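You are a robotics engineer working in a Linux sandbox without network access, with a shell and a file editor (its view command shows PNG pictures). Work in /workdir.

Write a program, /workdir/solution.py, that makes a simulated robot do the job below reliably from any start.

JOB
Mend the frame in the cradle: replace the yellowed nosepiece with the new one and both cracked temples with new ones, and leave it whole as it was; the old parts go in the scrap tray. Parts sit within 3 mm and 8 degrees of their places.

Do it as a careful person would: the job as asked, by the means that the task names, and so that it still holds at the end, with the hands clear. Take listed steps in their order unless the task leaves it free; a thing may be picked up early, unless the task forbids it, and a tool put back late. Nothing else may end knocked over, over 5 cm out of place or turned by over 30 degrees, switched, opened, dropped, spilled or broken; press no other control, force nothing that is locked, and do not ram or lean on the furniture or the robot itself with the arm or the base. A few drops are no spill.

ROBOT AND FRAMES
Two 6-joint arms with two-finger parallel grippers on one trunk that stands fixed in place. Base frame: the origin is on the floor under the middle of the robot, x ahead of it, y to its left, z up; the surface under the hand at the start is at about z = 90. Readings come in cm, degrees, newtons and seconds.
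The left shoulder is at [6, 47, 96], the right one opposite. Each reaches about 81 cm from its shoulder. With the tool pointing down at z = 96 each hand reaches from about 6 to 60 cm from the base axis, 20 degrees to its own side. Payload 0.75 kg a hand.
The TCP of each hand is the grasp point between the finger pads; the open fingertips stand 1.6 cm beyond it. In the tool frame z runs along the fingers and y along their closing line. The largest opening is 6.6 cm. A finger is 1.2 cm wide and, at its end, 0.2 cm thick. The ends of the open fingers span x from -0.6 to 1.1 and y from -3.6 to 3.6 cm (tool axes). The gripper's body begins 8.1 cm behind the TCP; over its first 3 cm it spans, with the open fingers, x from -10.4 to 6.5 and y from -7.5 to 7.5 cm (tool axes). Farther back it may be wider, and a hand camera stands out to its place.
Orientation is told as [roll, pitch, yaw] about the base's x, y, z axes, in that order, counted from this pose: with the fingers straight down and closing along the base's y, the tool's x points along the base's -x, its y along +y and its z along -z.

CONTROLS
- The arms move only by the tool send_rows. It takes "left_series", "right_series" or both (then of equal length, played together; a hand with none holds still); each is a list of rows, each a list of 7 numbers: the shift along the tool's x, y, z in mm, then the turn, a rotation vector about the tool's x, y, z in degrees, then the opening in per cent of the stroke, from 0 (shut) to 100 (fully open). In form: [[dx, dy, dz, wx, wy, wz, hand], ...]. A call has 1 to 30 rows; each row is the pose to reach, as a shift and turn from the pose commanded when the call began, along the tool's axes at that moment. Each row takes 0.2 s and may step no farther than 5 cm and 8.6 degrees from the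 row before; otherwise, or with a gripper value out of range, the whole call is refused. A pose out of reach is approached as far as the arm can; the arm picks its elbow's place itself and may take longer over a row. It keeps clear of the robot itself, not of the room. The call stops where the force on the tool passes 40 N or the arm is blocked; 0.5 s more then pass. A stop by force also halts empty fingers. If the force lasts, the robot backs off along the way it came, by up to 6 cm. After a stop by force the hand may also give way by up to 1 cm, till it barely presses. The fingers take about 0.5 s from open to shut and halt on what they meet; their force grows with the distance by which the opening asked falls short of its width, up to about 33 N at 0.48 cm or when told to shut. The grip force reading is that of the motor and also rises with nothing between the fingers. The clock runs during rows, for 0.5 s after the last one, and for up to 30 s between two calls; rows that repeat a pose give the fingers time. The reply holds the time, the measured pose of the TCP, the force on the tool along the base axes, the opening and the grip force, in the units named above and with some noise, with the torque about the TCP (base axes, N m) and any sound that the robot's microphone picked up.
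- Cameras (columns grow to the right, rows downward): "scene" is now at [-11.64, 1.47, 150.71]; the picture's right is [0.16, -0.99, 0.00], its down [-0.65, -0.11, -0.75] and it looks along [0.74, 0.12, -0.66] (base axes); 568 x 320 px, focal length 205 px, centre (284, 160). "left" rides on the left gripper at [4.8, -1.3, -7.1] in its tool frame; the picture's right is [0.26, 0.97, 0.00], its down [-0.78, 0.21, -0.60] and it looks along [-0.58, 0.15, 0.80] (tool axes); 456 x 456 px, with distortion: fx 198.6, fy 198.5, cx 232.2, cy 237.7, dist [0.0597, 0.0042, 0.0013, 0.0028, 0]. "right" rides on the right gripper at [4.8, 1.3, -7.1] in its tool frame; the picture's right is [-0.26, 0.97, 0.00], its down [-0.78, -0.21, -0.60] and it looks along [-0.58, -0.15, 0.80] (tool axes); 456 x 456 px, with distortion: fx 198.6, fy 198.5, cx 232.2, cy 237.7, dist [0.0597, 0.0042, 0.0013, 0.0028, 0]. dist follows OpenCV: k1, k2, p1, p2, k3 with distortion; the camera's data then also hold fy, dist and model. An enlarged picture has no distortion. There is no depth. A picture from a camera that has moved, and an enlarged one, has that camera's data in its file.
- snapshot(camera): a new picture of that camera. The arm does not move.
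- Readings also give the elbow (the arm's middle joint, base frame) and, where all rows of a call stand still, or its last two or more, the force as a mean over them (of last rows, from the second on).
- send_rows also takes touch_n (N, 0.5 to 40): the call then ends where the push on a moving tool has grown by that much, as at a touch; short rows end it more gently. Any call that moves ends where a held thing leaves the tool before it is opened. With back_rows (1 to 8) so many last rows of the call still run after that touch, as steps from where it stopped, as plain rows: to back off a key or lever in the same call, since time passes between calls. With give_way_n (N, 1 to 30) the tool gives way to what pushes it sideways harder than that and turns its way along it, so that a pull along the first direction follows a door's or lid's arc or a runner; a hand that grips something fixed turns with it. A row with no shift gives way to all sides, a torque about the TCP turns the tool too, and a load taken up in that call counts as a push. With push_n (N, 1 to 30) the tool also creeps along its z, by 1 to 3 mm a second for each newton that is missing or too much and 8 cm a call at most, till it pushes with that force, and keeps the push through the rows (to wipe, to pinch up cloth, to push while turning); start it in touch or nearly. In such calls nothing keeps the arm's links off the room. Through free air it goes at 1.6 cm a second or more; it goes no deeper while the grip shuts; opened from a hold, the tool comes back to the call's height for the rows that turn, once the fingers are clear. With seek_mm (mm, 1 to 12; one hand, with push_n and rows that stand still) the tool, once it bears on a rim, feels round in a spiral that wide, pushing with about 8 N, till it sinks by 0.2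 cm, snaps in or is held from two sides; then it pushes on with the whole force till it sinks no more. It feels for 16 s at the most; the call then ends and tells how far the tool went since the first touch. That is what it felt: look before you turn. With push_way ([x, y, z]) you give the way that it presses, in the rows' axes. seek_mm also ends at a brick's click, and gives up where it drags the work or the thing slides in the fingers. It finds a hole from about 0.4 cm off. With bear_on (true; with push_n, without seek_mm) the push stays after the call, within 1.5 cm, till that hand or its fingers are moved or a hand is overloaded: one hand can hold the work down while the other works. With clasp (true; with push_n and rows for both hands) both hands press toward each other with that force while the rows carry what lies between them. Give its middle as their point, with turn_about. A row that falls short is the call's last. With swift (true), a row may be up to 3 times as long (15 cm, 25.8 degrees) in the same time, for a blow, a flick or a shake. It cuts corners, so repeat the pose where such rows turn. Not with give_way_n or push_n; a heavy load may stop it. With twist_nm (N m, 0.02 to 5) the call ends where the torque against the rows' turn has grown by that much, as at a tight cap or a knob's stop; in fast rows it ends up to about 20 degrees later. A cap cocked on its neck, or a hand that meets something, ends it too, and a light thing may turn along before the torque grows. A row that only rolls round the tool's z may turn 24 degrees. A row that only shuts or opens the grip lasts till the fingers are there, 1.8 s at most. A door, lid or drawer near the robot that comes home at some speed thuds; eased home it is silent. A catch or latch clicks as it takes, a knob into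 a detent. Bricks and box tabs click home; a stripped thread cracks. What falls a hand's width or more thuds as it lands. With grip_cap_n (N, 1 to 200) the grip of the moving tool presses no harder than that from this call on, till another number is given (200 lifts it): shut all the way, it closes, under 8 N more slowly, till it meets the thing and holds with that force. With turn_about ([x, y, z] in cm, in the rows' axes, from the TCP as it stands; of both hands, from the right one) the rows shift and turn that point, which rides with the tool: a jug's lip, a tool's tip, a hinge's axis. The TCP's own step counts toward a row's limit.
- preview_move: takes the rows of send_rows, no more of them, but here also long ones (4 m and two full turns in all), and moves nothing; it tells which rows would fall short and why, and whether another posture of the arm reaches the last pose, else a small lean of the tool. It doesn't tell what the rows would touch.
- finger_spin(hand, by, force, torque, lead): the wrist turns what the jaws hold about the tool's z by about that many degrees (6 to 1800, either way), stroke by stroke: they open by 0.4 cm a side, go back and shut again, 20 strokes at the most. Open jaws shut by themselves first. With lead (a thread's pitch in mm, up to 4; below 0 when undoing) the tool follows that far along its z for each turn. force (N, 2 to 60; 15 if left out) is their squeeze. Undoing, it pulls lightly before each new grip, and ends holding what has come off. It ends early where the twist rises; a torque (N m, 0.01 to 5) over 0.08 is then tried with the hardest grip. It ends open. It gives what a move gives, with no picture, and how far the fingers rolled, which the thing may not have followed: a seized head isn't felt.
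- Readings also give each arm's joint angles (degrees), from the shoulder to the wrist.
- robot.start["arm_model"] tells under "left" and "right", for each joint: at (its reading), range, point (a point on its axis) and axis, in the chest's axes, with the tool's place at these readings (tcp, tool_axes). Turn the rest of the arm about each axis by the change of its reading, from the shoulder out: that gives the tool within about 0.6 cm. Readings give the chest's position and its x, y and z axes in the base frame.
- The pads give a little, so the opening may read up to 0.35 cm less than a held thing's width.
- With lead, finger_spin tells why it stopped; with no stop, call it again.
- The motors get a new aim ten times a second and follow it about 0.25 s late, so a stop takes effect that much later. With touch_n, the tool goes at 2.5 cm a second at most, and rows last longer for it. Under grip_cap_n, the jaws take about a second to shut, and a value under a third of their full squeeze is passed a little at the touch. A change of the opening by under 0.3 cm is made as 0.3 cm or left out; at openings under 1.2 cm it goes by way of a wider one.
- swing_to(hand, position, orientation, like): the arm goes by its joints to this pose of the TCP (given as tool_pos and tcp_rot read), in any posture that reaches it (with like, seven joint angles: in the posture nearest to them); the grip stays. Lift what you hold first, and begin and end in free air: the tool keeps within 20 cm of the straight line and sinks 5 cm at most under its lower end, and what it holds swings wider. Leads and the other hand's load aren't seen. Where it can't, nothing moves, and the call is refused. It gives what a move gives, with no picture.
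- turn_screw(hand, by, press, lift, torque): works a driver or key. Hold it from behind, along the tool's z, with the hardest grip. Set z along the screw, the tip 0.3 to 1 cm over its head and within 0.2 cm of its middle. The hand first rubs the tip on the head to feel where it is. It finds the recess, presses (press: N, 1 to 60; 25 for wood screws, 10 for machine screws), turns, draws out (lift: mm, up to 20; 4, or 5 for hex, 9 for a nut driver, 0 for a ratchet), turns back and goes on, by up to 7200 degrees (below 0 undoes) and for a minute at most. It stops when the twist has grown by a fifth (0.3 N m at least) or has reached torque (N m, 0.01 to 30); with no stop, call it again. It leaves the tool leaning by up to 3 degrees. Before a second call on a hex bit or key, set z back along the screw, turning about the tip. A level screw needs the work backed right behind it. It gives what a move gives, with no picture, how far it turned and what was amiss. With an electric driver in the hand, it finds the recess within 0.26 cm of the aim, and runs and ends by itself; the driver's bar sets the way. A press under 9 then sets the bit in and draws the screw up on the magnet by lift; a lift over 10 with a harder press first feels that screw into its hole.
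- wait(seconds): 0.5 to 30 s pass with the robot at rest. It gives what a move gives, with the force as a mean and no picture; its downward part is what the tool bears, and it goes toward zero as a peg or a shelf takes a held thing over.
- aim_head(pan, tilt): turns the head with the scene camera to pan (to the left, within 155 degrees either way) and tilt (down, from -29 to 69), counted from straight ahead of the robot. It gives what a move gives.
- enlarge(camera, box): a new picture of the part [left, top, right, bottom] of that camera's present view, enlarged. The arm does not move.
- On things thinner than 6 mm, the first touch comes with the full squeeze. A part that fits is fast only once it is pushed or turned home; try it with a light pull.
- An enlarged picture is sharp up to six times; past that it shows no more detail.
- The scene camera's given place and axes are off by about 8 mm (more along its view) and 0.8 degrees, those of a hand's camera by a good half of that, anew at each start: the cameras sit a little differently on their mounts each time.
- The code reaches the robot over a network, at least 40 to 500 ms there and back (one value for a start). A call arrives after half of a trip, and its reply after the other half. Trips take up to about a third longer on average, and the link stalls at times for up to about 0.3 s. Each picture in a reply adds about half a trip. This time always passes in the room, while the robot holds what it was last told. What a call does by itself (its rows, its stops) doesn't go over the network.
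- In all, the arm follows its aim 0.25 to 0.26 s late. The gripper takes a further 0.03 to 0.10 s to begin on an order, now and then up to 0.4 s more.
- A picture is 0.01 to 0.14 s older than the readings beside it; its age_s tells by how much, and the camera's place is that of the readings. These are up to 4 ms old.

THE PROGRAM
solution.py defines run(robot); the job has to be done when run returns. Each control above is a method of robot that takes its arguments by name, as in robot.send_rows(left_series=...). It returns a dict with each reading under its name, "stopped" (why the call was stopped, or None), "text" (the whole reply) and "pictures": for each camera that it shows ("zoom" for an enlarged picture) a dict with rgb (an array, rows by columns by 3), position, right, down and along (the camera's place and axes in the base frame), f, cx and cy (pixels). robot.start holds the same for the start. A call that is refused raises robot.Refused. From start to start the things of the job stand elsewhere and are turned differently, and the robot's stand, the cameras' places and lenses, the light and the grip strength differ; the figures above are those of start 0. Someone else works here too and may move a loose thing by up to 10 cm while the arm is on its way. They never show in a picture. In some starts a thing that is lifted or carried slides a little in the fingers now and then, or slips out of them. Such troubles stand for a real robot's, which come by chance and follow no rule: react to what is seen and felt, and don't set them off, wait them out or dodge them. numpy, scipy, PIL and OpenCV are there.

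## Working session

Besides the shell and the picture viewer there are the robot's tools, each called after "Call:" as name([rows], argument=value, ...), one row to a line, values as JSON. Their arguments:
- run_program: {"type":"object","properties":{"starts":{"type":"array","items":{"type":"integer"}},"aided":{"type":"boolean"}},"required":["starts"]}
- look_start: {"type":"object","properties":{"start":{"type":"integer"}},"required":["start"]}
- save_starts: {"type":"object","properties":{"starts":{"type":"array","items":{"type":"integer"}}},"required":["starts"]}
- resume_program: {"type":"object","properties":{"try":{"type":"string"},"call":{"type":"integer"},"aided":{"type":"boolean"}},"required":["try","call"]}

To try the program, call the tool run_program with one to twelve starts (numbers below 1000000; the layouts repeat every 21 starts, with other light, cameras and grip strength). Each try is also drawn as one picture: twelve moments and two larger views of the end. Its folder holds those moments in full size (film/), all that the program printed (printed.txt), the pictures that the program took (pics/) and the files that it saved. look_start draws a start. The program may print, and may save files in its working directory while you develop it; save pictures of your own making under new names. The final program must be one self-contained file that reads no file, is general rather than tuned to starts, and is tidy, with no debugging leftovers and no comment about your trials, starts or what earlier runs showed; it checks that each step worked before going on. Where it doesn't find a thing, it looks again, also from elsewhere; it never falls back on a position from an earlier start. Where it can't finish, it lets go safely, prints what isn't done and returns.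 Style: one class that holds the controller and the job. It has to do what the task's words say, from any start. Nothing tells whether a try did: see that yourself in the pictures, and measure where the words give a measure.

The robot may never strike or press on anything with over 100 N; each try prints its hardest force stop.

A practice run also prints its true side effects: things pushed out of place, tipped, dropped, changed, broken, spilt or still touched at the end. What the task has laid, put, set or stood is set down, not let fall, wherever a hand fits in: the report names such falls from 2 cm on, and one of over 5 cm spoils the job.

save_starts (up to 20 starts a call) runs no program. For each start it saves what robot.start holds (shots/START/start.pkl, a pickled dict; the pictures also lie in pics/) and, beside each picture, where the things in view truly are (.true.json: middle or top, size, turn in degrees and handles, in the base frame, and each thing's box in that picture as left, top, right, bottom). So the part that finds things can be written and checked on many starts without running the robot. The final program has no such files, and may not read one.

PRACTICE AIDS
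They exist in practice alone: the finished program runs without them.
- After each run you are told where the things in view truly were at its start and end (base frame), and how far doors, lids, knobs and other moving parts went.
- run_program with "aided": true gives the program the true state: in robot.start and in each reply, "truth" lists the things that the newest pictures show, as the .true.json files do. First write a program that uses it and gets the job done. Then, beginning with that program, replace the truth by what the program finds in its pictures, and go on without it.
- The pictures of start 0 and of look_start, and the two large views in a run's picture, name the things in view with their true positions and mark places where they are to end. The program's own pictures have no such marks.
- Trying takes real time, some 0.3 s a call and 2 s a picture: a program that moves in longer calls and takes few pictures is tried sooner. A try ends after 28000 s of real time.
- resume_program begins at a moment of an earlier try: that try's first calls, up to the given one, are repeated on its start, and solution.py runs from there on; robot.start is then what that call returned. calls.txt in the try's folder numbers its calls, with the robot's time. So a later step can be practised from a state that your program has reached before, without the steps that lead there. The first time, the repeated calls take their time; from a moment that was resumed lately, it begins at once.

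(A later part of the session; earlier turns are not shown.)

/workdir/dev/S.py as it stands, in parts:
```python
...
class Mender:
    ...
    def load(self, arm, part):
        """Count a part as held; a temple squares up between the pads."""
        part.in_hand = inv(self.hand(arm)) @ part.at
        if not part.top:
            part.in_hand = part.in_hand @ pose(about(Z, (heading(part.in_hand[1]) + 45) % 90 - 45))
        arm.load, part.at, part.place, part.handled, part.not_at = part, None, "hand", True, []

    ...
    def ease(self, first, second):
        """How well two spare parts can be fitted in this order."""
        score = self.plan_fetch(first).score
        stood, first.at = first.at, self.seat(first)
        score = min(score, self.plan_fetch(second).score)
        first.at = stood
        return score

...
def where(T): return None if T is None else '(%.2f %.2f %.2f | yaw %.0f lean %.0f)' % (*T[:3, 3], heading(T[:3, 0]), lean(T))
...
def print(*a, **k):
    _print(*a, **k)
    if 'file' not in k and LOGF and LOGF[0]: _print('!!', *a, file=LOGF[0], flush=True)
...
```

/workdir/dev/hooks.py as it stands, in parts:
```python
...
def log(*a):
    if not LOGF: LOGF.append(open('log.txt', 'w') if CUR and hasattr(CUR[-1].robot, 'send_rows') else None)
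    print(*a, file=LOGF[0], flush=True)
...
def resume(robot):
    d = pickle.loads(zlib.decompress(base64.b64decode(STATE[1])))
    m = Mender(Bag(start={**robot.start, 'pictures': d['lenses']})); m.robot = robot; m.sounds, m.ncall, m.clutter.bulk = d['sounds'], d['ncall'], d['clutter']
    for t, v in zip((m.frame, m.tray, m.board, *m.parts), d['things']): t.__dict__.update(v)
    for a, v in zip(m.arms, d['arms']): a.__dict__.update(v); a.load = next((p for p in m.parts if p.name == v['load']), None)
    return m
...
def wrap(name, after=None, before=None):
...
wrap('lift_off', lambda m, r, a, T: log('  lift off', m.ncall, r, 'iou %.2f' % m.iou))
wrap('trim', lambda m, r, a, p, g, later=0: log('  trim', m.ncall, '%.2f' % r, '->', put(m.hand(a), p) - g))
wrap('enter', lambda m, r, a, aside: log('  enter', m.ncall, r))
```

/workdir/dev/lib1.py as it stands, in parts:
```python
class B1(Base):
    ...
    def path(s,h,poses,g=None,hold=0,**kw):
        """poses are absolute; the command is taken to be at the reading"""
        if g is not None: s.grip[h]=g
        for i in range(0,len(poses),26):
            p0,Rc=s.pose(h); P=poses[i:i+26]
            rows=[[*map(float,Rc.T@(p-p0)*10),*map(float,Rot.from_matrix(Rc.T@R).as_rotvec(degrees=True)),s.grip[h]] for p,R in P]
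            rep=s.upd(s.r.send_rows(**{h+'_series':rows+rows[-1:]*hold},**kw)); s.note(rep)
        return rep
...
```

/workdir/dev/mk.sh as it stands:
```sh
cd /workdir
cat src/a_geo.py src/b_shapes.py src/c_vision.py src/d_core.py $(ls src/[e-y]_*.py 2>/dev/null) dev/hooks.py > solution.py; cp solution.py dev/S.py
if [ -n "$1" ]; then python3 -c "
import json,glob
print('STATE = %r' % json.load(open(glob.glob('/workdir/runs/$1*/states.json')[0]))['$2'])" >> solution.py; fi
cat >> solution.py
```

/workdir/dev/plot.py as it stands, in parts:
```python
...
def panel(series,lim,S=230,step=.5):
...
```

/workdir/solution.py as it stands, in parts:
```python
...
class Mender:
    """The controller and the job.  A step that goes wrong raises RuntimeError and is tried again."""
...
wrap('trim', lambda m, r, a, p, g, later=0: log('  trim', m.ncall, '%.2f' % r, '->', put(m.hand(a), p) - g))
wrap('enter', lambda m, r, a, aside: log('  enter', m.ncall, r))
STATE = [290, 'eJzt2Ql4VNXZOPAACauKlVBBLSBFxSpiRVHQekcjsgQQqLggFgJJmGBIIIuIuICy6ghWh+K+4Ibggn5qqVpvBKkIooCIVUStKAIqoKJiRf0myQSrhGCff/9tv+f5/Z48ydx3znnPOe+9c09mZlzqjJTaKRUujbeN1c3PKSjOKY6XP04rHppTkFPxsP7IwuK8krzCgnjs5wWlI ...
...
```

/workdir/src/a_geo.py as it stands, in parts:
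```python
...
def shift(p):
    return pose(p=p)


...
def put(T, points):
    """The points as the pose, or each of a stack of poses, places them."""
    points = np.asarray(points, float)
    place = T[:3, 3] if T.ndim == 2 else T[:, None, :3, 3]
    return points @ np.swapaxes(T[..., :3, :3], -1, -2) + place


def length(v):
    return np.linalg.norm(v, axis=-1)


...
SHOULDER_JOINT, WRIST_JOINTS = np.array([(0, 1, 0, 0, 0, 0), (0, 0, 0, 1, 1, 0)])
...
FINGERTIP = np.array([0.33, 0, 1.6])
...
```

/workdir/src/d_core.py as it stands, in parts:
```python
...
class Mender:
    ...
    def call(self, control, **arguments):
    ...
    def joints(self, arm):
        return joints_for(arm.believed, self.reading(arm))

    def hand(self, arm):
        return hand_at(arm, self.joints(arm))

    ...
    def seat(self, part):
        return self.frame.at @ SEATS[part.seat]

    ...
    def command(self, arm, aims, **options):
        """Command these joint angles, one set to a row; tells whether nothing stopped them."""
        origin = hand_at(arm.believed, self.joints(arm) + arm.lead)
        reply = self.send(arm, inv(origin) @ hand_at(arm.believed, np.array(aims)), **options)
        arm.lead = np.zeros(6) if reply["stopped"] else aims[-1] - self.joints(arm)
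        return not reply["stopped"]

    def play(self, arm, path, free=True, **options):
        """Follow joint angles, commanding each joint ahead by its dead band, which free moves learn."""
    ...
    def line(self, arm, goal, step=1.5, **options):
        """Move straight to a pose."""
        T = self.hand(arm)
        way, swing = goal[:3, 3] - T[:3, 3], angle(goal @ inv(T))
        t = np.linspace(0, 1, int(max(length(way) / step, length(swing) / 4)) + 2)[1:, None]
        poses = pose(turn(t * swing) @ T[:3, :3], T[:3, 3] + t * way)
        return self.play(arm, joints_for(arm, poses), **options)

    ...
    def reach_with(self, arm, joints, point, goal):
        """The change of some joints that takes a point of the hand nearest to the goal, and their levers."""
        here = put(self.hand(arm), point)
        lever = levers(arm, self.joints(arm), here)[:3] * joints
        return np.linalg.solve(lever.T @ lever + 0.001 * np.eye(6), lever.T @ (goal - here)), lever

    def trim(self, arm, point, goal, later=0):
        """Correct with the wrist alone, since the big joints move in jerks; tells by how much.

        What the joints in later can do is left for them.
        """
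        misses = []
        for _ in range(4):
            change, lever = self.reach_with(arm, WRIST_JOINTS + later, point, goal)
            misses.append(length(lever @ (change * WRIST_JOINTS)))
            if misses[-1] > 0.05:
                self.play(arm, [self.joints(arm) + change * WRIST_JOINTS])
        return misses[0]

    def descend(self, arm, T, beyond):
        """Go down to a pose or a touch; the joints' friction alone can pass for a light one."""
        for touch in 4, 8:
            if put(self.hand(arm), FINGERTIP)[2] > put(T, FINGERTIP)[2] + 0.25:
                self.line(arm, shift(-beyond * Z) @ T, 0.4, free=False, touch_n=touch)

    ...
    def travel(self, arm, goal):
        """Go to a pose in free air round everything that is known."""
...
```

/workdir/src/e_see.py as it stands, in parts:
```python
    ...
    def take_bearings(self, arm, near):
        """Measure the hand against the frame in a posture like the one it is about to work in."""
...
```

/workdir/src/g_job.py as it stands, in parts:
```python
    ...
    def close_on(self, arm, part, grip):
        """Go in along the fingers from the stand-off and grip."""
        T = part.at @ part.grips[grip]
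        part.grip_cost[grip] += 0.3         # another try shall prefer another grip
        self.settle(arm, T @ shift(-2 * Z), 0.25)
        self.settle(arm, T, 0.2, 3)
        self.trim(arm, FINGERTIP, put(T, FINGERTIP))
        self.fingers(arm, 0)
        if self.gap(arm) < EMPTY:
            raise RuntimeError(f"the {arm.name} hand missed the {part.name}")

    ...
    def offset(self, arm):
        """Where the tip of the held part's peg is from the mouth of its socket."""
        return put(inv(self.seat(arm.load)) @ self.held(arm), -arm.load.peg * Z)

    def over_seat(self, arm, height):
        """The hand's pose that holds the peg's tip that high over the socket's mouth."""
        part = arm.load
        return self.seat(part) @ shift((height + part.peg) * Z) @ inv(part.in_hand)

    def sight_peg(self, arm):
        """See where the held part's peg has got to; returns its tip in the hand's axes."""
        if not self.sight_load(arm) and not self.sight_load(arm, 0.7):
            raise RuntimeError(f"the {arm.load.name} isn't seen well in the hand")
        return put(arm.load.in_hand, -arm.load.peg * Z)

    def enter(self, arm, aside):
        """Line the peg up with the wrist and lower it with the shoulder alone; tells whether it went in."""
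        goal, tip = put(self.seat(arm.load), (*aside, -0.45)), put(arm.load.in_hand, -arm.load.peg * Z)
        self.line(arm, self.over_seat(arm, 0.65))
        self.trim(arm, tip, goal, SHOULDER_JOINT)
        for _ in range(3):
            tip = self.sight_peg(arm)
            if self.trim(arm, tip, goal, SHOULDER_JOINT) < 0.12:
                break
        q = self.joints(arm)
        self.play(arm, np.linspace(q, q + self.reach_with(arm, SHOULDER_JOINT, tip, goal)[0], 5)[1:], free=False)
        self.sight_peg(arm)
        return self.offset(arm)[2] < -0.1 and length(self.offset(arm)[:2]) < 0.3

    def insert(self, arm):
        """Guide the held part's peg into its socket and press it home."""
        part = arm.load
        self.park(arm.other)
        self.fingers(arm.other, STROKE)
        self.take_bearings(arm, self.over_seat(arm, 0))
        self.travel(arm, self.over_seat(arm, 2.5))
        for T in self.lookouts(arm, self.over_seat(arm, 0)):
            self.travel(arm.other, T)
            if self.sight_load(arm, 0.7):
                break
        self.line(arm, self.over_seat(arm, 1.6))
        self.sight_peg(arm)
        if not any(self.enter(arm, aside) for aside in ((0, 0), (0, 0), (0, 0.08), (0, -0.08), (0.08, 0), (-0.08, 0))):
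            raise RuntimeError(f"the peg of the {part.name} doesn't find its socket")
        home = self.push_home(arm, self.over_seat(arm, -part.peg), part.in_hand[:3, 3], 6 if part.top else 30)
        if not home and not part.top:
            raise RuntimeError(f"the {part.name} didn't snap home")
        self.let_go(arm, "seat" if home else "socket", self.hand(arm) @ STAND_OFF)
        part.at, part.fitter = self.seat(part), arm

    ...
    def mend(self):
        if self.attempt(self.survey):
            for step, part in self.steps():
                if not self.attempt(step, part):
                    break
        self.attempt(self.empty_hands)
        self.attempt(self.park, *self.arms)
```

Call:
resume_program(try="034_start65", call=290)

```text
start 65: the program ran to its end; ended at 595 s after 93 calls; force stops 0; side effects: mend left is still touched; picture: runs/035_start65/film.png
truly, at the start (base frame, cm): glasses front middle [40.0, 19.0, 91.8], turned -90.0 degrees; new nosepiece middle [47.2, 28.2, 90.6], turned -128.0 degrees; new temple middle [44.5, 2.5, 97.9], turned -82.0 degrees; new temple middle [45.2, -2.2, 97.9], turned -82.0 degrees; yellowed nosepiece middle [40.2, 19.0, 92.6], turned -90.0 degrees; cracked temple middle [39.9, 25.4, 98.9], turned -90.0 degrees; cracked temple middle [39.9, 12.7, 98.9], turned -90.0 degrees; scrap tray top [39.5, 37.5, 90.4], turned -90.0 degrees; scrap tray middle [39.5, 37.5, 91.7], turned -90.0 degrees; optical screwdriver middle [54.7, 37.4, 90.5], turned -84.0 degrees; spares board middle [41.4, -0.3, 91.7], turned -82.0 degrees; right bench top drawer middle [41.6, 18.0, 77.3], slid to -0.0 (shut 0.0, open 29.0); blue round glasses left temple middle [55.4, 5.5, 92.9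], turned to 0.0 degrees (shut 85.0, open 0.0); nose pad pliers middle [64.7, 28.1, 90.5], turned 80.0 degrees; nose pad pliers arm middle [66.7, 27.4, 90.5], turned to -0.0 degrees (shut 0.0, open 25.0); black glasses case lid middle [57.0, 56.0, 94.6], turned to -0.0 degrees (shut 0.0, open 105.0)
truly, at the end (base frame, cm): glasses front middle [40.0, 19.0, 91.8], turned -90.0 degrees; new nosepiece middle [40.1, 19.0, 92.6], turned -90.0 degrees; new temple middle [39.7, 26.1, 100.8], turned -89.0 degrees; new temple middle [39.8, 12.7, 98.9], turned -90.0 degrees; yellowed nosepiece middle [39.5, 37.5, 91.5], turned -97.0 degrees; cracked temple middle [39.5, 36.7, 90.6], turned -97.0 degrees; cracked temple middle [39.6, 40.1, 90.9], turned -106.0 degrees; scrap tray top [39.6, 37.5, 90.4], turned -90.0 degrees; scrap tray middle [39.6, 37.5, 91.7], turned -90.0 degrees; optical screwdriver middle [54.7, 37.4, 90.5], turned -84.0 degrees; right bench top drawer middle [41.6, 18.0, 77.3], slid to -0.0 (shut 0.0, open 29.0); nose pad pliers middle [64.7, 28.1, 90.5], turned 80.0 degrees; blue round glasses left temple middle [55.4, 5.5, 92.9], turned to 0.0 degrees (shut 85.0, open 0.0); nose pad pliers arm middle [66.7, 27.4, 90.5], turned to -0.0 degrees (shut 0.0, open 25.0); spares board middle [41.4, -0.1, 91.7], turned -81.0 degrees; job tray middle [62.0, 6.0, 92.1], turned 0.0 degrees
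truly, parts that move: right bench top drawer slides from 0 (shut) to 290 (open) mm: -0 at the start, -0 to -0 on the way, -0 at the end; blue round glasses left temple turns from 85 (shut) to 0 (open) degrees: 0 at the start, 0 to 0 on the way, 0 at the end; nose pad pliers arm turns from 0 (shut) to 25 (open) degrees: -0 at the start, -0 to -0 on the way, -0 at the end; black glasses case lid turns from 0 (shut) to 105 (open) degrees: -0 at the start, -0 to -0 on the way, -0 at the end; blue round glasses right temple turns from 85 (shut) to 0 (open) degrees: 0 at the start, 0 to 0 on the way, 0 at the end; right bench third drawer slides from 0 (shut) to 290 (open) mm: 0 at the start, 0 to 0 on the way, 0 at the end; second spray bottle trigger turns from 0 (shut) to 20 (open) degrees: -0 at the start, -0 to -0 on the way, -0 at the end
q [-40.24  -3.54 104.46  22.48  60.65 -51.24] slack [0.25 0.69 0.6  0.15 0.17 0.27]
['stopped', 'text', 'time_s', 'left_tool_pos', 'left_tcp_rot', 'left_ft_force', 'left_ft_torque', 'left_finger_gap', 'left_grasp_force', 'left_joint angles', 'left_elbow', 'right_tool_pos', 'right_tcp_rot', 'right_ft_force', 'right_ft_torque', 'right_finger_gap', 'right_grasp_force', 'right_joint angles', 'right_elbow', "left joints allow a turn about the tool's z of", 'chest position', 'chest axes', 'head pan, tilt', 'pictures', 'arm_model', '2.39 times; it has an f, cx and cy of its own']
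```

```bash
cd /workdir/dev && cat > u2.py <<'E'
import pickle; from plot import *
D=pickle.load(open('../runs/035_start65/fric.pkl','rb'))
C=np.array([d[1][-1] for d in D]);J=np.array([d[2] for d in D]);t=np.array([d[0] for d in D])
np.set_printoptions(precision=2,suppress=True,linewidth=150)
R=[[],[]]
for j in range(6):
    s=t=='stair'; x=C[s,3]-C[s,3].mean(); R[0].append(panel([(x,J[s,j]-J[s,j].mean(),1)],(-.75,.75,-.75,.75),step=.25))
    R[1].append(panel([(C[s,j]-J[s-1,j],J[s,j]-J[s-1,j],0) for s in (np.where(t=='rand')[0],np.where(t=='slow')[0])],(-1.5,1.5,-1.5,1.5),step=.25))
cv2.imwrite('m.png',np.vstack([np.hstack(r) for r in R]))
for k in range(0,16): print(C[k,3:5],J[k],D[k][3])
E
python3 u2.py 2>&1 | tail -20
```

```text
[-0.07 -0.09] [ 0.01 -0.    0.06  0.01 -0.06 -0.01] [ 40.2  -3.5   0.  104.4 -22.5  60.6  51.2]
[ 0.01 -0.01] [ 0.02 -0.02  0.12  0.02 -0.1  -0.03] [ 40.2  -3.5   0.  104.5 -22.5  60.6  51.2]
[0.09 0.07] [0.05 0.2  0.1  0.05 0.02 0.01] [ 40.2  -3.3   0.  104.5 -22.5  60.7  51.1]
[0.17 0.15] [ 0.19  0.18  0.18  0.02 -0.08  0.12] [ 40.   -3.2   0.  104.5 -22.5  60.7  51. ]
[0.25 0.23] [ 0.18  0.22  0.16  0.1  -0.02  0.08] [ 40.   -3.2   0.  104.5 -22.5  60.7  51. ]
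[0.33 0.31] [ 0.23  0.18  0.25  0.36 -0.13  0.15] [ 40.   -3.2   0.  104.5 -22.8  60.7  51. ]
[0.41 0.39] [0.22 0.29 0.1  0.37 0.41 0.15] [ 40.   -3.2   0.  104.5 -22.8  61.1  51. ]
[0.49 0.47] [0.23 0.27 0.11 0.37 0.41 0.17] [ 40.   -3.2   0.  104.5 -22.8  61.1  51. ]
[0.41 0.39] [0.26 0.36 0.12 0.33 0.41 0.28] [ 40.   -3.1   0.  104.5 -22.8  61.1  51. ]
[0.33 0.31] [0.28 0.38 0.11 0.33 0.41 0.29] [ 40.   -3.1   0.  104.5 -22.8  61.1  51. ]
[0.25 0.23] [0.28 0.38 0.12 0.33 0.39 0.28] [ 40.   -3.1   0.  104.5 -22.8  61.1  51. ]
[0.17 0.15] [0.25 0.39 0.08 0.22 0.31 0.23] [ 40.   -3.1   0.  104.5 -22.7  60.9  50.9]
[0.09 0.07] [0.29 0.37 0.1  0.14 0.21 0.31] [ 40.   -3.1   0.  104.5 -22.7  60.9  50.9]
[ 0.01 -0.01] [0.29 0.39 0.09 0.15 0.06 0.29] [ 40.   -3.1   0.  104.4 -22.6  60.7  50.9]
[-0.07 -0.09] [0.29 0.4  0.11 0.16 0.05 0.29] [ 40.   -3.1   0.  104.5 -22.6  60.7  50.9]
[-0.15 -0.17] [ 0.27  0.45  0.06  0.09 -0.35  0.2 ] [ 40.   -3.    0.  104.5 -22.6  60.3  50.9]
```

View /workdir/dev/m.png

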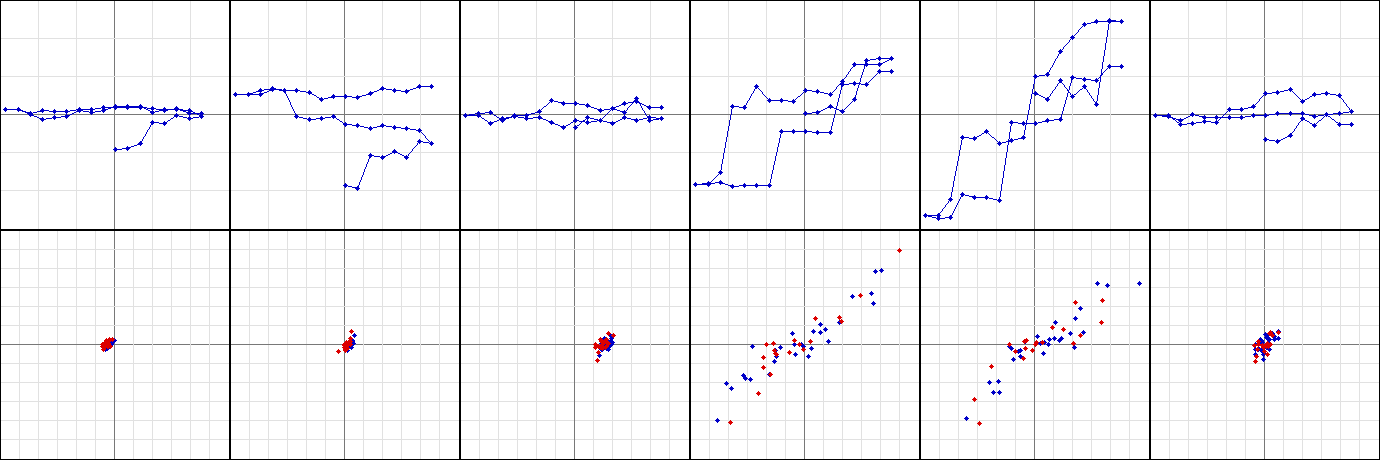

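```bash
cd /workdir && cat > dev/ed.py <<'E'
def sub(f,a,b,n=1):
    s=open(f).read(); assert s.count(a)>=1,(f,a); assert n==0 or s.count(a)==n,(f,a,s.count(a)); open(f,'w').write(s.replace(a,b))
def block(f,start,end,new):
    s=open(f).read(); a=s.index(start); b=s.index(end,a+1) if end else len(s); open(f,'w').write(s[:a]+new+s[b:])
A,B,C,D,Ee,F,G=['/workdir/src/'+n for n in ('a_geo.py','b_shapes.py','c_vision.py','d_core.py','e_see.py','f_plan.py','g_job.py')]
H='/workdir/dev/hooks.py'
E
python3 - <<'E'
import sys; sys.path.insert(0,'dev'); from ed import *
block(D,'    def trim(self','    def descend(','''    def trim(self, arm, point, goal, within, later=0):
        """Correct sideways with the wrist while the big joints rest, since their jerks are the larger.

        What the joints in later can do is left for them.  Tells how large the first miss was.
        """
        if (arm.lead * (1 - WRIST_JOINTS)).any():
            self.command(arm, [self.joints(arm) + arm.lead * WRIST_JOINTS])
            arm.lead *= WRIST_JOINTS
        misses = []
        for _ in range(10):
            change, lever = self.reach_with(arm, WRIST_JOINTS + later, point, goal)
            misses.append(length(lever[:2] @ (change * WRIST_JOINTS)))
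            if misses[-1] < within:
                break
            self.play(arm, [self.joints(arm) + change * WRIST_JOINTS])
            arm.lead *= WRIST_JOINTS
        self.misses = misses  #DEV
        return misses[0]

''')
sub(G,'self.trim(arm, FINGERTIP, put(T, FINGERTIP))','self.trim(arm, FINGERTIP, put(T, FINGERTIP), 0.13)')
sub(G,'''        self.trim(arm, tip, goal, SHOULDER_JOINT)
''','''        self.trim(arm, tip, goal, 0.08, SHOULDER_JOINT)
''')
sub(G,'''self.trim(arm, tip, goal, SHOULDER_JOINT) < 0.12''','''self.trim(arm, tip, goal, 0.06, SHOULDER_JOINT) < 0.15''')
sub(H,"wrap('trim', lambda m, r, a, p, g, later=0: log('  trim', m.ncall, '%.2f' % r,","wrap('trim', lambda m, r, a, p, g, w, later=0: log('  trim', m.ncall, np.array(m.misses),")
E
bash dev/mk.sh 034_start65 pick290 <<'E'
def test(robot):
    m=resume(robot); arm=m.left; part=arm.load
    m.take_bearings(arm, m.over_seat(arm,0)); m.travel(arm, m.over_seat(arm,2.5))
    rng=np.random.default_rng(0); tip=put(part.in_hand,-part.peg*Z)
    for k in range(10):
        O=shift((*rng.uniform(-.3,.3,2),2)); goal=put(O@m.seat(part),-.45*Z)
        m.line(arm,O@m.over_seat(arm,.65)); m.trim(arm,tip,goal,.06,SHOULDER_JOINT)
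        m.call('wait',seconds=2); m.trim(arm,tip,goal,.06,SHOULDER_JOINT)
        q=m.joints(arm); m.play(arm, np.linspace(q, q + m.reach_with(arm, SHOULDER_JOINT, tip, goal)[0], 5)[1:], free=False)
        log('DIP',put(m.hand(arm),tip)-goal,m.joints(arm)-q)
    log(arm.slack)
E
```

```text
(no output)
```

Call:
resume_program(try="034_start65", call=290)

```text
start 65: the program ran to its end; ended at 588 s after 77 calls; force stops 0; side effects: mend left is still touched; picture: runs/036_start65/film.png
truly, at the start (base frame, cm): glasses front middle [40.0, 19.0, 91.8], turned -90.0 degrees; new nosepiece middle [47.2, 28.2, 90.6], turned -128.0 degrees; new temple middle [44.5, 2.5, 97.9], turned -82.0 degrees; new temple middle [45.2, -2.2, 97.9], turned -82.0 degrees; yellowed nosepiece middle [40.2, 19.0, 92.6], turned -90.0 degrees; cracked temple middle [39.9, 25.4, 98.9], turned -90.0 degrees; cracked temple middle [39.9, 12.7, 98.9], turned -90.0 degrees; scrap tray top [39.5, 37.5, 90.4], turned -90.0 degrees; scrap tray middle [39.5, 37.5, 91.7], turned -90.0 degrees; optical screwdriver middle [54.7, 37.4, 90.5], turned -84.0 degrees; spares board middle [41.4, -0.3, 91.7], turned -82.0 degrees; right bench top drawer middle [41.6, 18.0, 77.3], slid to -0.0 (shut 0.0, open 29.0); blue round glasses left temple middle [55.4, 5.5, 92.9], turned to 0.0 degrees (shut 85.0, open 0.0); nose pad pliers middle [64.7, 28.1, 90.5], turned 80.0 degrees; nose pad pliers arm middle [66.7, 27.4, 90.5], turned to -0.0 degrees (shut 0.0, open 25.0); black glasses case lid middle [57.0, 56.0, 94.6], turned to -0.0 degrees (shut 0.0, open 105.0)
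truly, at the end (base frame, cm): glasses front middle [40.0, 19.0, 91.8], turned -90.0 degrees; new nosepiece middle [40.1, 19.0, 92.6], turned -90.0 degrees; new temple middle [39.7, 25.4, 101.1], turned -90.0 degrees; new temple middle [39.8, 12.7, 98.9], turned -90.0 degrees; yellowed nosepiece middle [39.5, 37.5, 91.5], turned -97.0 degrees; cracked temple middle [39.5, 36.7, 90.6], turned -97.0 degrees; cracked temple middle [39.6, 40.1, 90.9], turned -106.0 degrees; scrap tray top [39.6, 37.5, 90.4], turned -90.0 degrees; scrap tray middle [39.6, 37.5, 91.7], turned -90.0 degrees; optical screwdriver middle [54.7, 37.4, 90.5], turned -84.0 degrees; blue round glasses left temple middle [55.4, 5.5, 92.9], turned to 0.0 degrees (shut 85.0, open 0.0); right bench top drawer middle [41.6, 18.0, 77.3], slid to -0.0 (shut 0.0, open 29.0); nose pad pliers middle [64.7, 28.1, 90.5], turned 80.0 degrees; spares board middle [41.4, -0.1, 91.7], turned -81.0 degrees; nose pad pliers arm middle [66.7, 27.4, 90.5], turned to -0.0 degrees (shut 0.0, open 25.0); job tray middle [62.0, 6.0, 92.1], turned 0.0 degrees
truly, parts that move: right bench top drawer slides from 0 (shut) to 290 (open) mm: -0 at the start, -0 to -0 on the way, -0 at the end; blue round glasses left temple turns from 85 (shut) to 0 (open) degrees: 0 at the start, 0 to 0 on the way, 0 at the end; nose pad pliers arm turns from 0 (shut) to 25 (open) degrees: -0 at the start, -0 to -0 on the way, -0 at the end; black glasses case lid turns from 0 (shut) to 105 (open) degrees: -0 at the start, -0 to -0 on the way, -0 at the end; blue round glasses right temple turns from 85 (shut) to 0 (open) degrees: 0 at the start, 0 to 0 on the way, 0 at the end; right bench third drawer slides from 0 (shut) to 290 (open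) mm: 0 at the start, 0 to 0 on the way, 0 at the end
```

```bash
cd /workdir && grep -v "  locate\|travel\|FETCH\|>>" runs/036_start65/log.txt | cut -c1-140
```

```text
  trim 295 [0.06] -> [-0.04  0.02  1.43]
  trim 296 [0.05] -> [-0.04 -0.    1.44]
DIP [-0.05 -0.1  -0.16] [-0.03  2.28 -0.05 -0.1  -0.14 -0.07]
  trim 304 [0.08 0.12 0.09 0.27 0.07 0.06] -> [-0.02  0.04  1.15]
  trim 305 [0.04] -> [-0.01  0.02  1.18]
DIP [-0.01 -0.05 -0.24] [-0.01  2.05 -0.04 -0.06 -0.15 -0.01]
  trim 312 [0.22 0.07 0.07 0.14 0.04] -> [-0.03 -0.    1.33]
  trim 314 [0.11 0.01] -> [ 0.02 -0.    1.37]
DIP [ 0.13  0.01 -0.1 ] [-0.05  2.1   0.05  0.34 -0.28 -0.19]
  trim 320 [0.16 0.13 0.08 0.05] -> [ 0.07 -0.    1.27]
  trim 321 [0.04] -> [ 0.06 -0.03  1.26]
DIP [-0.08 -0.07 -0.08] [-0.04  1.88 -0.09 -0.29  0.15  0.24]
  trim 325 [0.07 0.04] -> [ 0.   -0.05  1.14]
  trim 326 [0.03] -> [ 0.02 -0.04  1.17]
DIP [ 0.23 -0.05  0.09] [ 0.    1.63  0.01  0.38 -0.41 -0.1 ]
  trim 334 [0.35 0.25 0.11 0.12 0.2  0.04] -> [ 0.05 -0.02  1.35]
  trim 335 [0.03] -> [0.04 0.   1.32]
DIP [-0.12  0.02 -0.19] [-0.01  2.09 -0.07 -0.23  0.25  0.08]
  trim 343 [0.39 0.17 0.16 0.08 0.07 0.02] -> [ 0.   -0.01  1.01]
  trim 344 [0.02] -> [-0.01 -0.01  1.02]
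DIP [ 0.02 -0.02  0.04] [-0.04  1.33  0.08  0.18 -0.16 -0.39]
  trim 350 [0.13 0.13 0.2  0.04] -> [0.04 0.02 0.95]
  trim 351 [0.06] -> [-0.    0.04  0.92]
DIP [-0.09  0.15  0.16] [ 0.04  0.98  0.05 -0.03  0.18 -0.01]
  trim 356 [0.25 0.1  0.05] -> [0.04 0.02 1.09]
  trim 357 [0.05] -> [ 0.05 -0.04  1.14]
DIP [ 0.13 -0.15 -0.18] [ 0.02  1.9  -0.03 -0.06 -0.35 -0.02]
  trim 365 [0.25 0.17 0.14 0.17 0.1  0.02] -> [-0.01 -0.02  1.25]
  trim 366 [0.01] -> [ 0.02 -0.01  1.33]
DIP [ 0.15  0.05 -0.03] [ 0.03  1.97  0.02  0.3  -0.26  0.01]
[0.25 0.62 0.57 0.1  0.08 0.27]
MARK end call 367 t 587.9 cpu 1
```

```bash
cd /workdir && python3 - <<'E'
import sys; sys.path.insert(0,'dev'); from ed import *
block(D,'    def trim(self','    def descend(','''    def trim(self, arm, point, goal, within, later=0):
        """Correct sideways with the wrist, whose jerks are the smallest, and leave all joints at ease.

        What the joints in later can do is left for them.  Tells how large the first miss was.
        """
        misses = []
        for spur in np.linspace(0.08, 0.26, 10):
            change, lever = self.reach_with(arm, WRIST_JOINTS + later, point, goal)
            change *= WRIST_JOINTS
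            misses.append(length(lever[:2] @ change))
            if misses[-1] < within:
                break
            self.command(arm, [self.joints(arm) + change + spur * np.sign(change) * (np.abs(change) > 0.08)])
        self.command(arm, [self.joints(arm)])
        self.misses = misses  #DEV
        return misses[0]

''')
E
bash dev/mk.sh 034_start65 pick290 <<'E'
def test(robot):
    m=resume(robot); arm=m.left; part=arm.load
    m.take_bearings(arm, m.over_seat(arm,0)); m.travel(arm, m.over_seat(arm,2.5))
    rng=np.random.default_rng(0); tip=put(part.in_hand,-part.peg*Z); E=[]
    for k in range(14):
        O=shift((*rng.uniform(-.3,.3,2),2)); goal=put(O@m.seat(part),-.4*Z)
        m.line(arm,O@m.over_seat(arm,.45)); m.trim(arm,tip,goal,.06,SHOULDER_JOINT)
        m.call('wait',seconds=2); m.trim(arm,tip,goal,.06,SHOULDER_JOINT)
        q=m.joints(arm); m.play(arm, np.linspace(q, q + m.reach_with(arm, SHOULDER_JOINT, tip, goal)[0], 5)[1:], free=False)
        E.append(put(m.hand(arm),tip)-goal); log('DIP',E[-1],m.joints(arm)-q)
    log('rms',np.sqrt(np.square(E).mean(0)),arm.slack)
E
```

```text
(no output)
```

Call:
resume_program(try="034_start65", call=290)

```text
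start 65: the program ran to its end; ended at 730 s after 209 calls; force stops 0; side effects: mend left is still touched; picture: runs/037_start65/film.png
truly, at the start (base frame, cm): glasses front middle [40.0, 19.0, 91.8], turned -90.0 degrees; new nosepiece middle [47.2, 28.2, 90.6], turned -128.0 degrees; new temple middle [44.5, 2.5, 97.9], turned -82.0 degrees; new temple middle [45.2, -2.2, 97.9], turned -82.0 degrees; yellowed nosepiece middle [40.2, 19.0, 92.6], turned -90.0 degrees; cracked temple middle [39.9, 25.4, 98.9], turned -90.0 degrees; cracked temple middle [39.9, 12.7, 98.9], turned -90.0 degrees; scrap tray top [39.5, 37.5, 90.4], turned -90.0 degrees; scrap tray middle [39.5, 37.5, 91.7], turned -90.0 degrees; optical screwdriver middle [54.7, 37.4, 90.5], turned -84.0 degrees; spares board middle [41.4, -0.3, 91.7], turned -82.0 degrees; right bench top drawer middle [41.6, 18.0, 77.3], slid to -0.0 (shut 0.0, open 29.0); blue round glasses left temple middle [55.4, 5.5, 92.9], turned to 0.0 degrees (shut 85.0, open 0.0); nose pad pliers middle [64.7, 28.1, 90.5], turned 80.0 degrees; nose pad pliers arm middle [66.7, 27.4, 90.5], turned to -0.0 degrees (shut 0.0, open 25.0); black glasses case lid middle [57.0, 56.0, 94.6], turned to -0.0 degrees (shut 0.0, open 105.0)
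truly, at the end (base frame, cm): glasses front middle [40.0, 19.0, 91.8], turned -90.0 degrees; new nosepiece middle [40.1, 19.0, 92.6], turned -90.0 degrees; new temple middle [40.0, 25.8, 101.2], turned -90.0 degrees; new temple middle [39.8, 12.7, 98.9], turned -90.0 degrees; yellowed nosepiece middle [39.5, 37.5, 91.5], turned -97.0 degrees; cracked temple middle [39.5, 36.7, 90.6], turned -97.0 degrees; cracked temple middle [39.6, 40.1, 90.9], turned -106.0 degrees; scrap tray top [39.6, 37.5, 90.4], turned -90.0 degrees; scrap tray middle [39.6, 37.5, 91.7], turned -90.0 degrees; optical screwdriver middle [54.7, 37.4, 90.5], turned -84.0 degrees; blue round glasses left temple middle [55.4, 5.5, 92.9], turned to 0.0 degrees (shut 85.0, open 0.0); nose pad pliers middle [64.7, 28.1, 90.5], turned 80.0 degrees; right bench top drawer middle [41.6, 18.0, 77.3], slid to -0.0 (shut 0.0, open 29.0); nose pad pliers arm middle [66.7, 27.4, 90.5], turned to -0.0 degrees (shut 0.0, open 25.0); spares board middle [41.4, -0.1, 91.7], turned -81.0 degrees; job tray middle [62.0, 6.0, 92.1], turned 0.0 degrees
truly, parts that move: right bench top drawer slides from 0 (shut) to 290 (open) mm: -0 at the start, -0 to -0 on the way, -0 at the end; blue round glasses left temple turns from 85 (shut) to 0 (open) degrees: 0 at the start, 0 to 0 on the way, 0 at the end; nose pad pliers arm turns from 0 (shut) to 25 (open) degrees: -0 at the start, -0 to -0 on the way, -0 at the end; black glasses case lid turns from 0 (shut) to 105 (open) degrees: -0 at the start, -0 to -0 on the way, -0 at the end; blue round glasses right temple turns from 85 (shut) to 0 (open) degrees: 0 at the start, 0 to 0 on the way, 0 at the end; right bench third drawer slides from 0 (shut) to 290 (open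) mm: 0 at the start, 0 to 0 on the way, 0 at the end
```

```bash
cd /workdir && grep -v "  locate\|travel\|FETCH\|>>" $(ls -d runs/*_start65 | tail -1)/log.txt | cut -c1-120
```

```text
  trim 296 [0.11 0.04] -> [ 0.1  -0.08  1.38]
  trim 308 [0.12 0.12 0.13 0.13 0.08 0.09 0.1  0.1  0.07 0.08] -> [ 0.15 -0.07  1.43]
DIP [ 0.29 -0.12 -0.23] [ 0.13  2.38 -0.03 -0.04 -0.42  0.09]
  trim 314 [0.53 0.09 0.07 0.03] -> [-0.04 -0.14  1.06]
  trim 326 [0.16 0.2  0.2  0.19 0.24 0.16 0.09 0.08 0.09 0.09] -> [-0.18 -0.16  1.36]
DIP [-0.22 -0.1  -0.19] [-0.04  2.17  0.03  0.13  0.06 -0.22]
  trim 339 [0.29 0.27 0.26 0.25 0.25 0.25 0.13 0.13 0.07 0.07] -> [-0.06  0.    1.06]
  trim 342 [0.06 0.05] -> [-0.03 -0.03  1.12]
DIP [-0.12 -0.16 -0.08] [ 0.    1.69 -0.06 -0.39 -0.11  0.29]
  trim 355 [0.15 0.13 0.13 0.1  0.1  0.09 0.09 0.08 0.08 0.06] -> [ 0.14 -0.12  0.98]
  trim 361 [0.15 0.13 0.13 0.13 0.01] -> [ 0.15 -0.06  0.98]
DIP [ 0.08 -0.04 -0.06] [-0.13  1.41  0.06  0.17  0.07 -0.24]
  trim 373 [0.17 0.17 0.18 0.17 0.15 0.12 0.11 0.11 0.11 0.03] -> [ 0.   -0.03  0.96]
  trim 375 [0.01] -> [ 0.02 -0.    1.02]
DIP [ 0.09  0.03 -0.3 ] [-0.04  1.99 -0.1   0.25 -0.03 -0.07]
  trim 382 [0.23 0.19 0.15 0.11 0.05] -> [ 0.05 -0.03  1.27]
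  trim 384 [0.04] -> [ 0.04 -0.04  1.29]
DIP [ 0.07 -0.05  0.12] [ 0.01  1.64 -0.01  0.02 -0.12 -0.  ]
  trim 388 [0.13 0.04] -> [0.02 0.04 0.69]
  trim 390 [0.05] -> [0.02 0.04 0.7 ]
DIP [ 0.11 -0.01  0.21] [-0.01  0.61  0.18  0.18 -0.41 -0.27]
  trim 403 [0.08 0.06 0.07 0.07 0.08 0.1  0.12 0.12 0.12 0.11] -> [0.01 0.1  0.63]
  trim 414 [0.13 0.14 0.14 0.14 0.16 0.16 0.16 0.17 0.2  0.04] -> [-0.03  0.02  0.69]
DIP [-0.18  0.01 -0.01] [-0.01  0.96 -0.08 -0.3   0.24  0.12]
  trim 427 [0.19 0.14 0.14 0.14 0.13 0.12 0.12 0.12 0.15 0.11] -> [ 0.11 -0.2   1.03]
  trim 439 [0.21 0.08 0.08 0.07 0.07 0.07 0.07 0.08 0.07 0.06] -> [ 0.03 -0.05  1.02]
DIP [ 0.15 -0.09  0.15] [ 0.04  1.3  -0.04  0.07 -0.3   0.38]
  trim 452 [0.22 0.22 0.21 0.21 0.2  0.18 0.21 0.2  0.19 0.09] -> [-0.04 -0.01  1.22]
  trim 455 [0.07 0.06] -> [-0.04  0.01  1.29]
DIP [-0.03  0.11 -0.24] [-0.02  2.23 -0.05  0.21  0.08 -0.01]
  trim 465 [0.07 0.07 0.12 0.08 0.08 0.08 0.07 0.05] -> [ 0.03 -0.05  1.22]
  trim 468 [0.07 0.05] -> [ 0.03 -0.08  1.26]
DIP [ 0.07 -0.07  0.06] [-0.    1.71  0.01  0.12 -0.1  -0.09]
  trim 481 [0.14 0.15 0.15 0.14 0.1  0.1  0.09 0.09 0.08 0.07] -> [ 0.05 -0.02  0.75]
  trim 483 [0.05] -> [ 0.06 -0.02  0.8 ]
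DIP [ 0.07 -0.    0.06] [ 0.01  1.03  0.01  0.05 -0.05 -0.  ]
  trim 487 [0.08 0.06] -> [ 0.06 -0.08  1.01]
  trim 492 [0.08 0.08 0.08 0.05] -> [ 0.05 -0.05  1.01]
DIP [ 0.07 -0.09  0.19] [ 0.    1.2  -0.06 -0.02 -0.09 -0.  ]
  trim 496 [0.18 0.01] -> [ 0.03 -0.01  0.67]
  trim 498 [0.03] -> [ 0.05 -0.03  0.71]
DIP [0.07 0.   0.07] [-0.04  0.97 -0.06  0.14  0.03  0.13]
rms [0.13 0.08 0.16] [0.25 0.59 0.56 0.14 0.08 0.27]
MARK end call 499 t 730.4 cpu 1
```

```bash
cd /workdir && python3 - <<'E'
import sys; sys.path.insert(0,'dev'); from ed import *
block(D,'    def trim(self','    def descend(','''    def trim(self, arm, point, goal, within, later=0):
        """Correct sideways with the wrist while the big joints rest, since their jerks are the larger.

        What the joints in later can do is left for them.
        """
        self.command(arm, [self.joints(arm) + arm.lead * WRIST_JOINTS])
        self.misses = []  #DEV
        for _ in range(8):
            arm.lead *= WRIST_JOINTS
            change, lever = self.reach_with(arm, WRIST_JOINTS + later, point, goal)
            self.misses.append(length(lever[:2] @ (change * WRIST_JOINTS)))  #DEV
            if length(lever[:2] @ (change * WRIST_JOINTS)) < within:
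                return
            self.play(arm, [self.joints(arm) + change * WRIST_JOINTS])

''')
block(G,'    def enter(self','    def insert(self','''    def enter(self, arm, aside):
        """Line the peg up with the wrist and lower it with the shoulder alone; tells whether it went in."""
        goal = put(self.seat(arm.load), (*aside, -0.42))
        self.line(arm, self.over_seat(arm, 0.55))
        tip = self.sight_peg(arm)
        for _ in range(3):
            self.trim(arm, tip, goal, 0.06, SHOULDER_JOINT)
            q, dip = self.joints(arm), self.reach_with(arm, SHOULDER_JOINT, tip, goal)[0]
            self.command(arm, q + arm.lead + np.linspace(0, 1, 5)[1:, None] * (dip + np.sign(dip) * arm.slack))
            tip = self.sight_peg(arm)
            if length(self.offset(arm)[:2]) > 0.35:
                break
            if self.offset(arm)[2] < -0.1:
                return True
        self.line(arm, shift(0.7 * Z) @ self.hand(arm), free=False)
        return False

''')
sub(G,'((0, 0), (0, 0), (0, 0.08), (0, -0.08), (0.08, 0), (-0.08, 0))','((0, 0), (0, 0.07), (0, -0.07), (0.07, 0), (-0.07, 0))')
sub(H,"wrap('enter'","wrap('trim0'") if 0 else None
E
sed -n '/def insert/,/def push_home/p' src/g_job.py; bash dev/mk.sh <<'E'
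def test(robot): Mender(robot).mend()
E
python3 -c "import ast;ast.parse(open('/workdir/solution.py').read())"; cat dev/rep.py
```

```text
    def insert(self, arm):
        """Guide the held part's peg into its socket and press it home."""
        part = arm.load
        self.park(arm.other)
        self.fingers(arm.other, STROKE)
        self.take_bearings(arm, self.over_seat(arm, 0))
        self.travel(arm, self.over_seat(arm, 2.5))
        for T in self.lookouts(arm, self.over_seat(arm, 0)):
            self.travel(arm.other, T)
            if self.sight_load(arm, 0.7):
                break
        self.line(arm, self.over_seat(arm, 1.6))
        self.sight_peg(arm)
        if not any(self.enter(arm, aside) for aside in ((0, 0), (0, 0.07), (0, -0.07), (0.07, 0), (-0.07, 0))):
            raise RuntimeError(f"the peg of the {part.name} doesn't find its socket")
        home = self.push_home(arm, self.over_seat(arm, -part.peg), part.in_hand[:3, 3], 6 if part.top else 30)
        if not home and not part.top:
            raise RuntimeError(f"the {part.name} didn't snap home")
        self.let_go(arm, "seat" if home else "socket", self.hand(arm) @ STAND_OFF)
        part.at, part.fitter = self.seat(part), arm

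    def push_home(self, arm, T, point, most):
import sys,glob,re
for r in sys.argv[1:]:
  for d in sorted(glob.glob(f'/workdir/runs/{int(r):03d}*')):
    try: L=open(d+'/log.txt').read().split('\n')
    except: print(d,'no log'); continue
    out=[];n=0;f=None;lastf={}
    for i,l in enumerate(L):
        w=l.split()
        if not w: continue
        if w[0]=='PULL': out.append('|pull:%s,lv%s'%(l.split('(')[0].split()[-1][0],re.search(r'lever (\S+)',l)[1]))
        if w[0]=='sight': n+=1
        if w[0]=='gripped': out.append('g'+w[2])
        if 'heard' in l:
            nxt=next((x.split() for x in L[i+1:i+4] if x.split()[:1]==['bear']),None)
            out.append(l.split('heard: ')[1].replace(' ','')+('@%s'%nxt[3] if nxt and nxt[1]==w[1] else '#'+w[1]))
        if 'stopped' in l and 'changed by as much' not in l: out.append('[STOP#%s %s]'%(w[1],l.split('): ')[-1][:48].replace('the force on the tool passed its limit at','')))
        if w[0]=='!!': out.append('[!! '+l[3:70]+']')
        if w[0]=='MARK':
            k=re.sub(r'\d','',w[1])
            if k=='insert': out.append('ins(%d)#%s'%(n,w[3])); n=0
            if k=='lay_aside': out.append('aside')
            if k=='pick': out.append('|pick#'+w[3])
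            if k=='end': out.append('END %s calls cpu %s'%(w[3],w[-1]))
        if w[0]=='note' and 'False' in l: out.append('(no %s#%s)'%(l.split(' False')[0].split()[-1],w[1]))
        if w[0]=='let' and ' tray ' in l: out.append('drop%.1f'%(float(w[-1])-90.4))
    print(d.split('/')[-1],' '.join(out))
```

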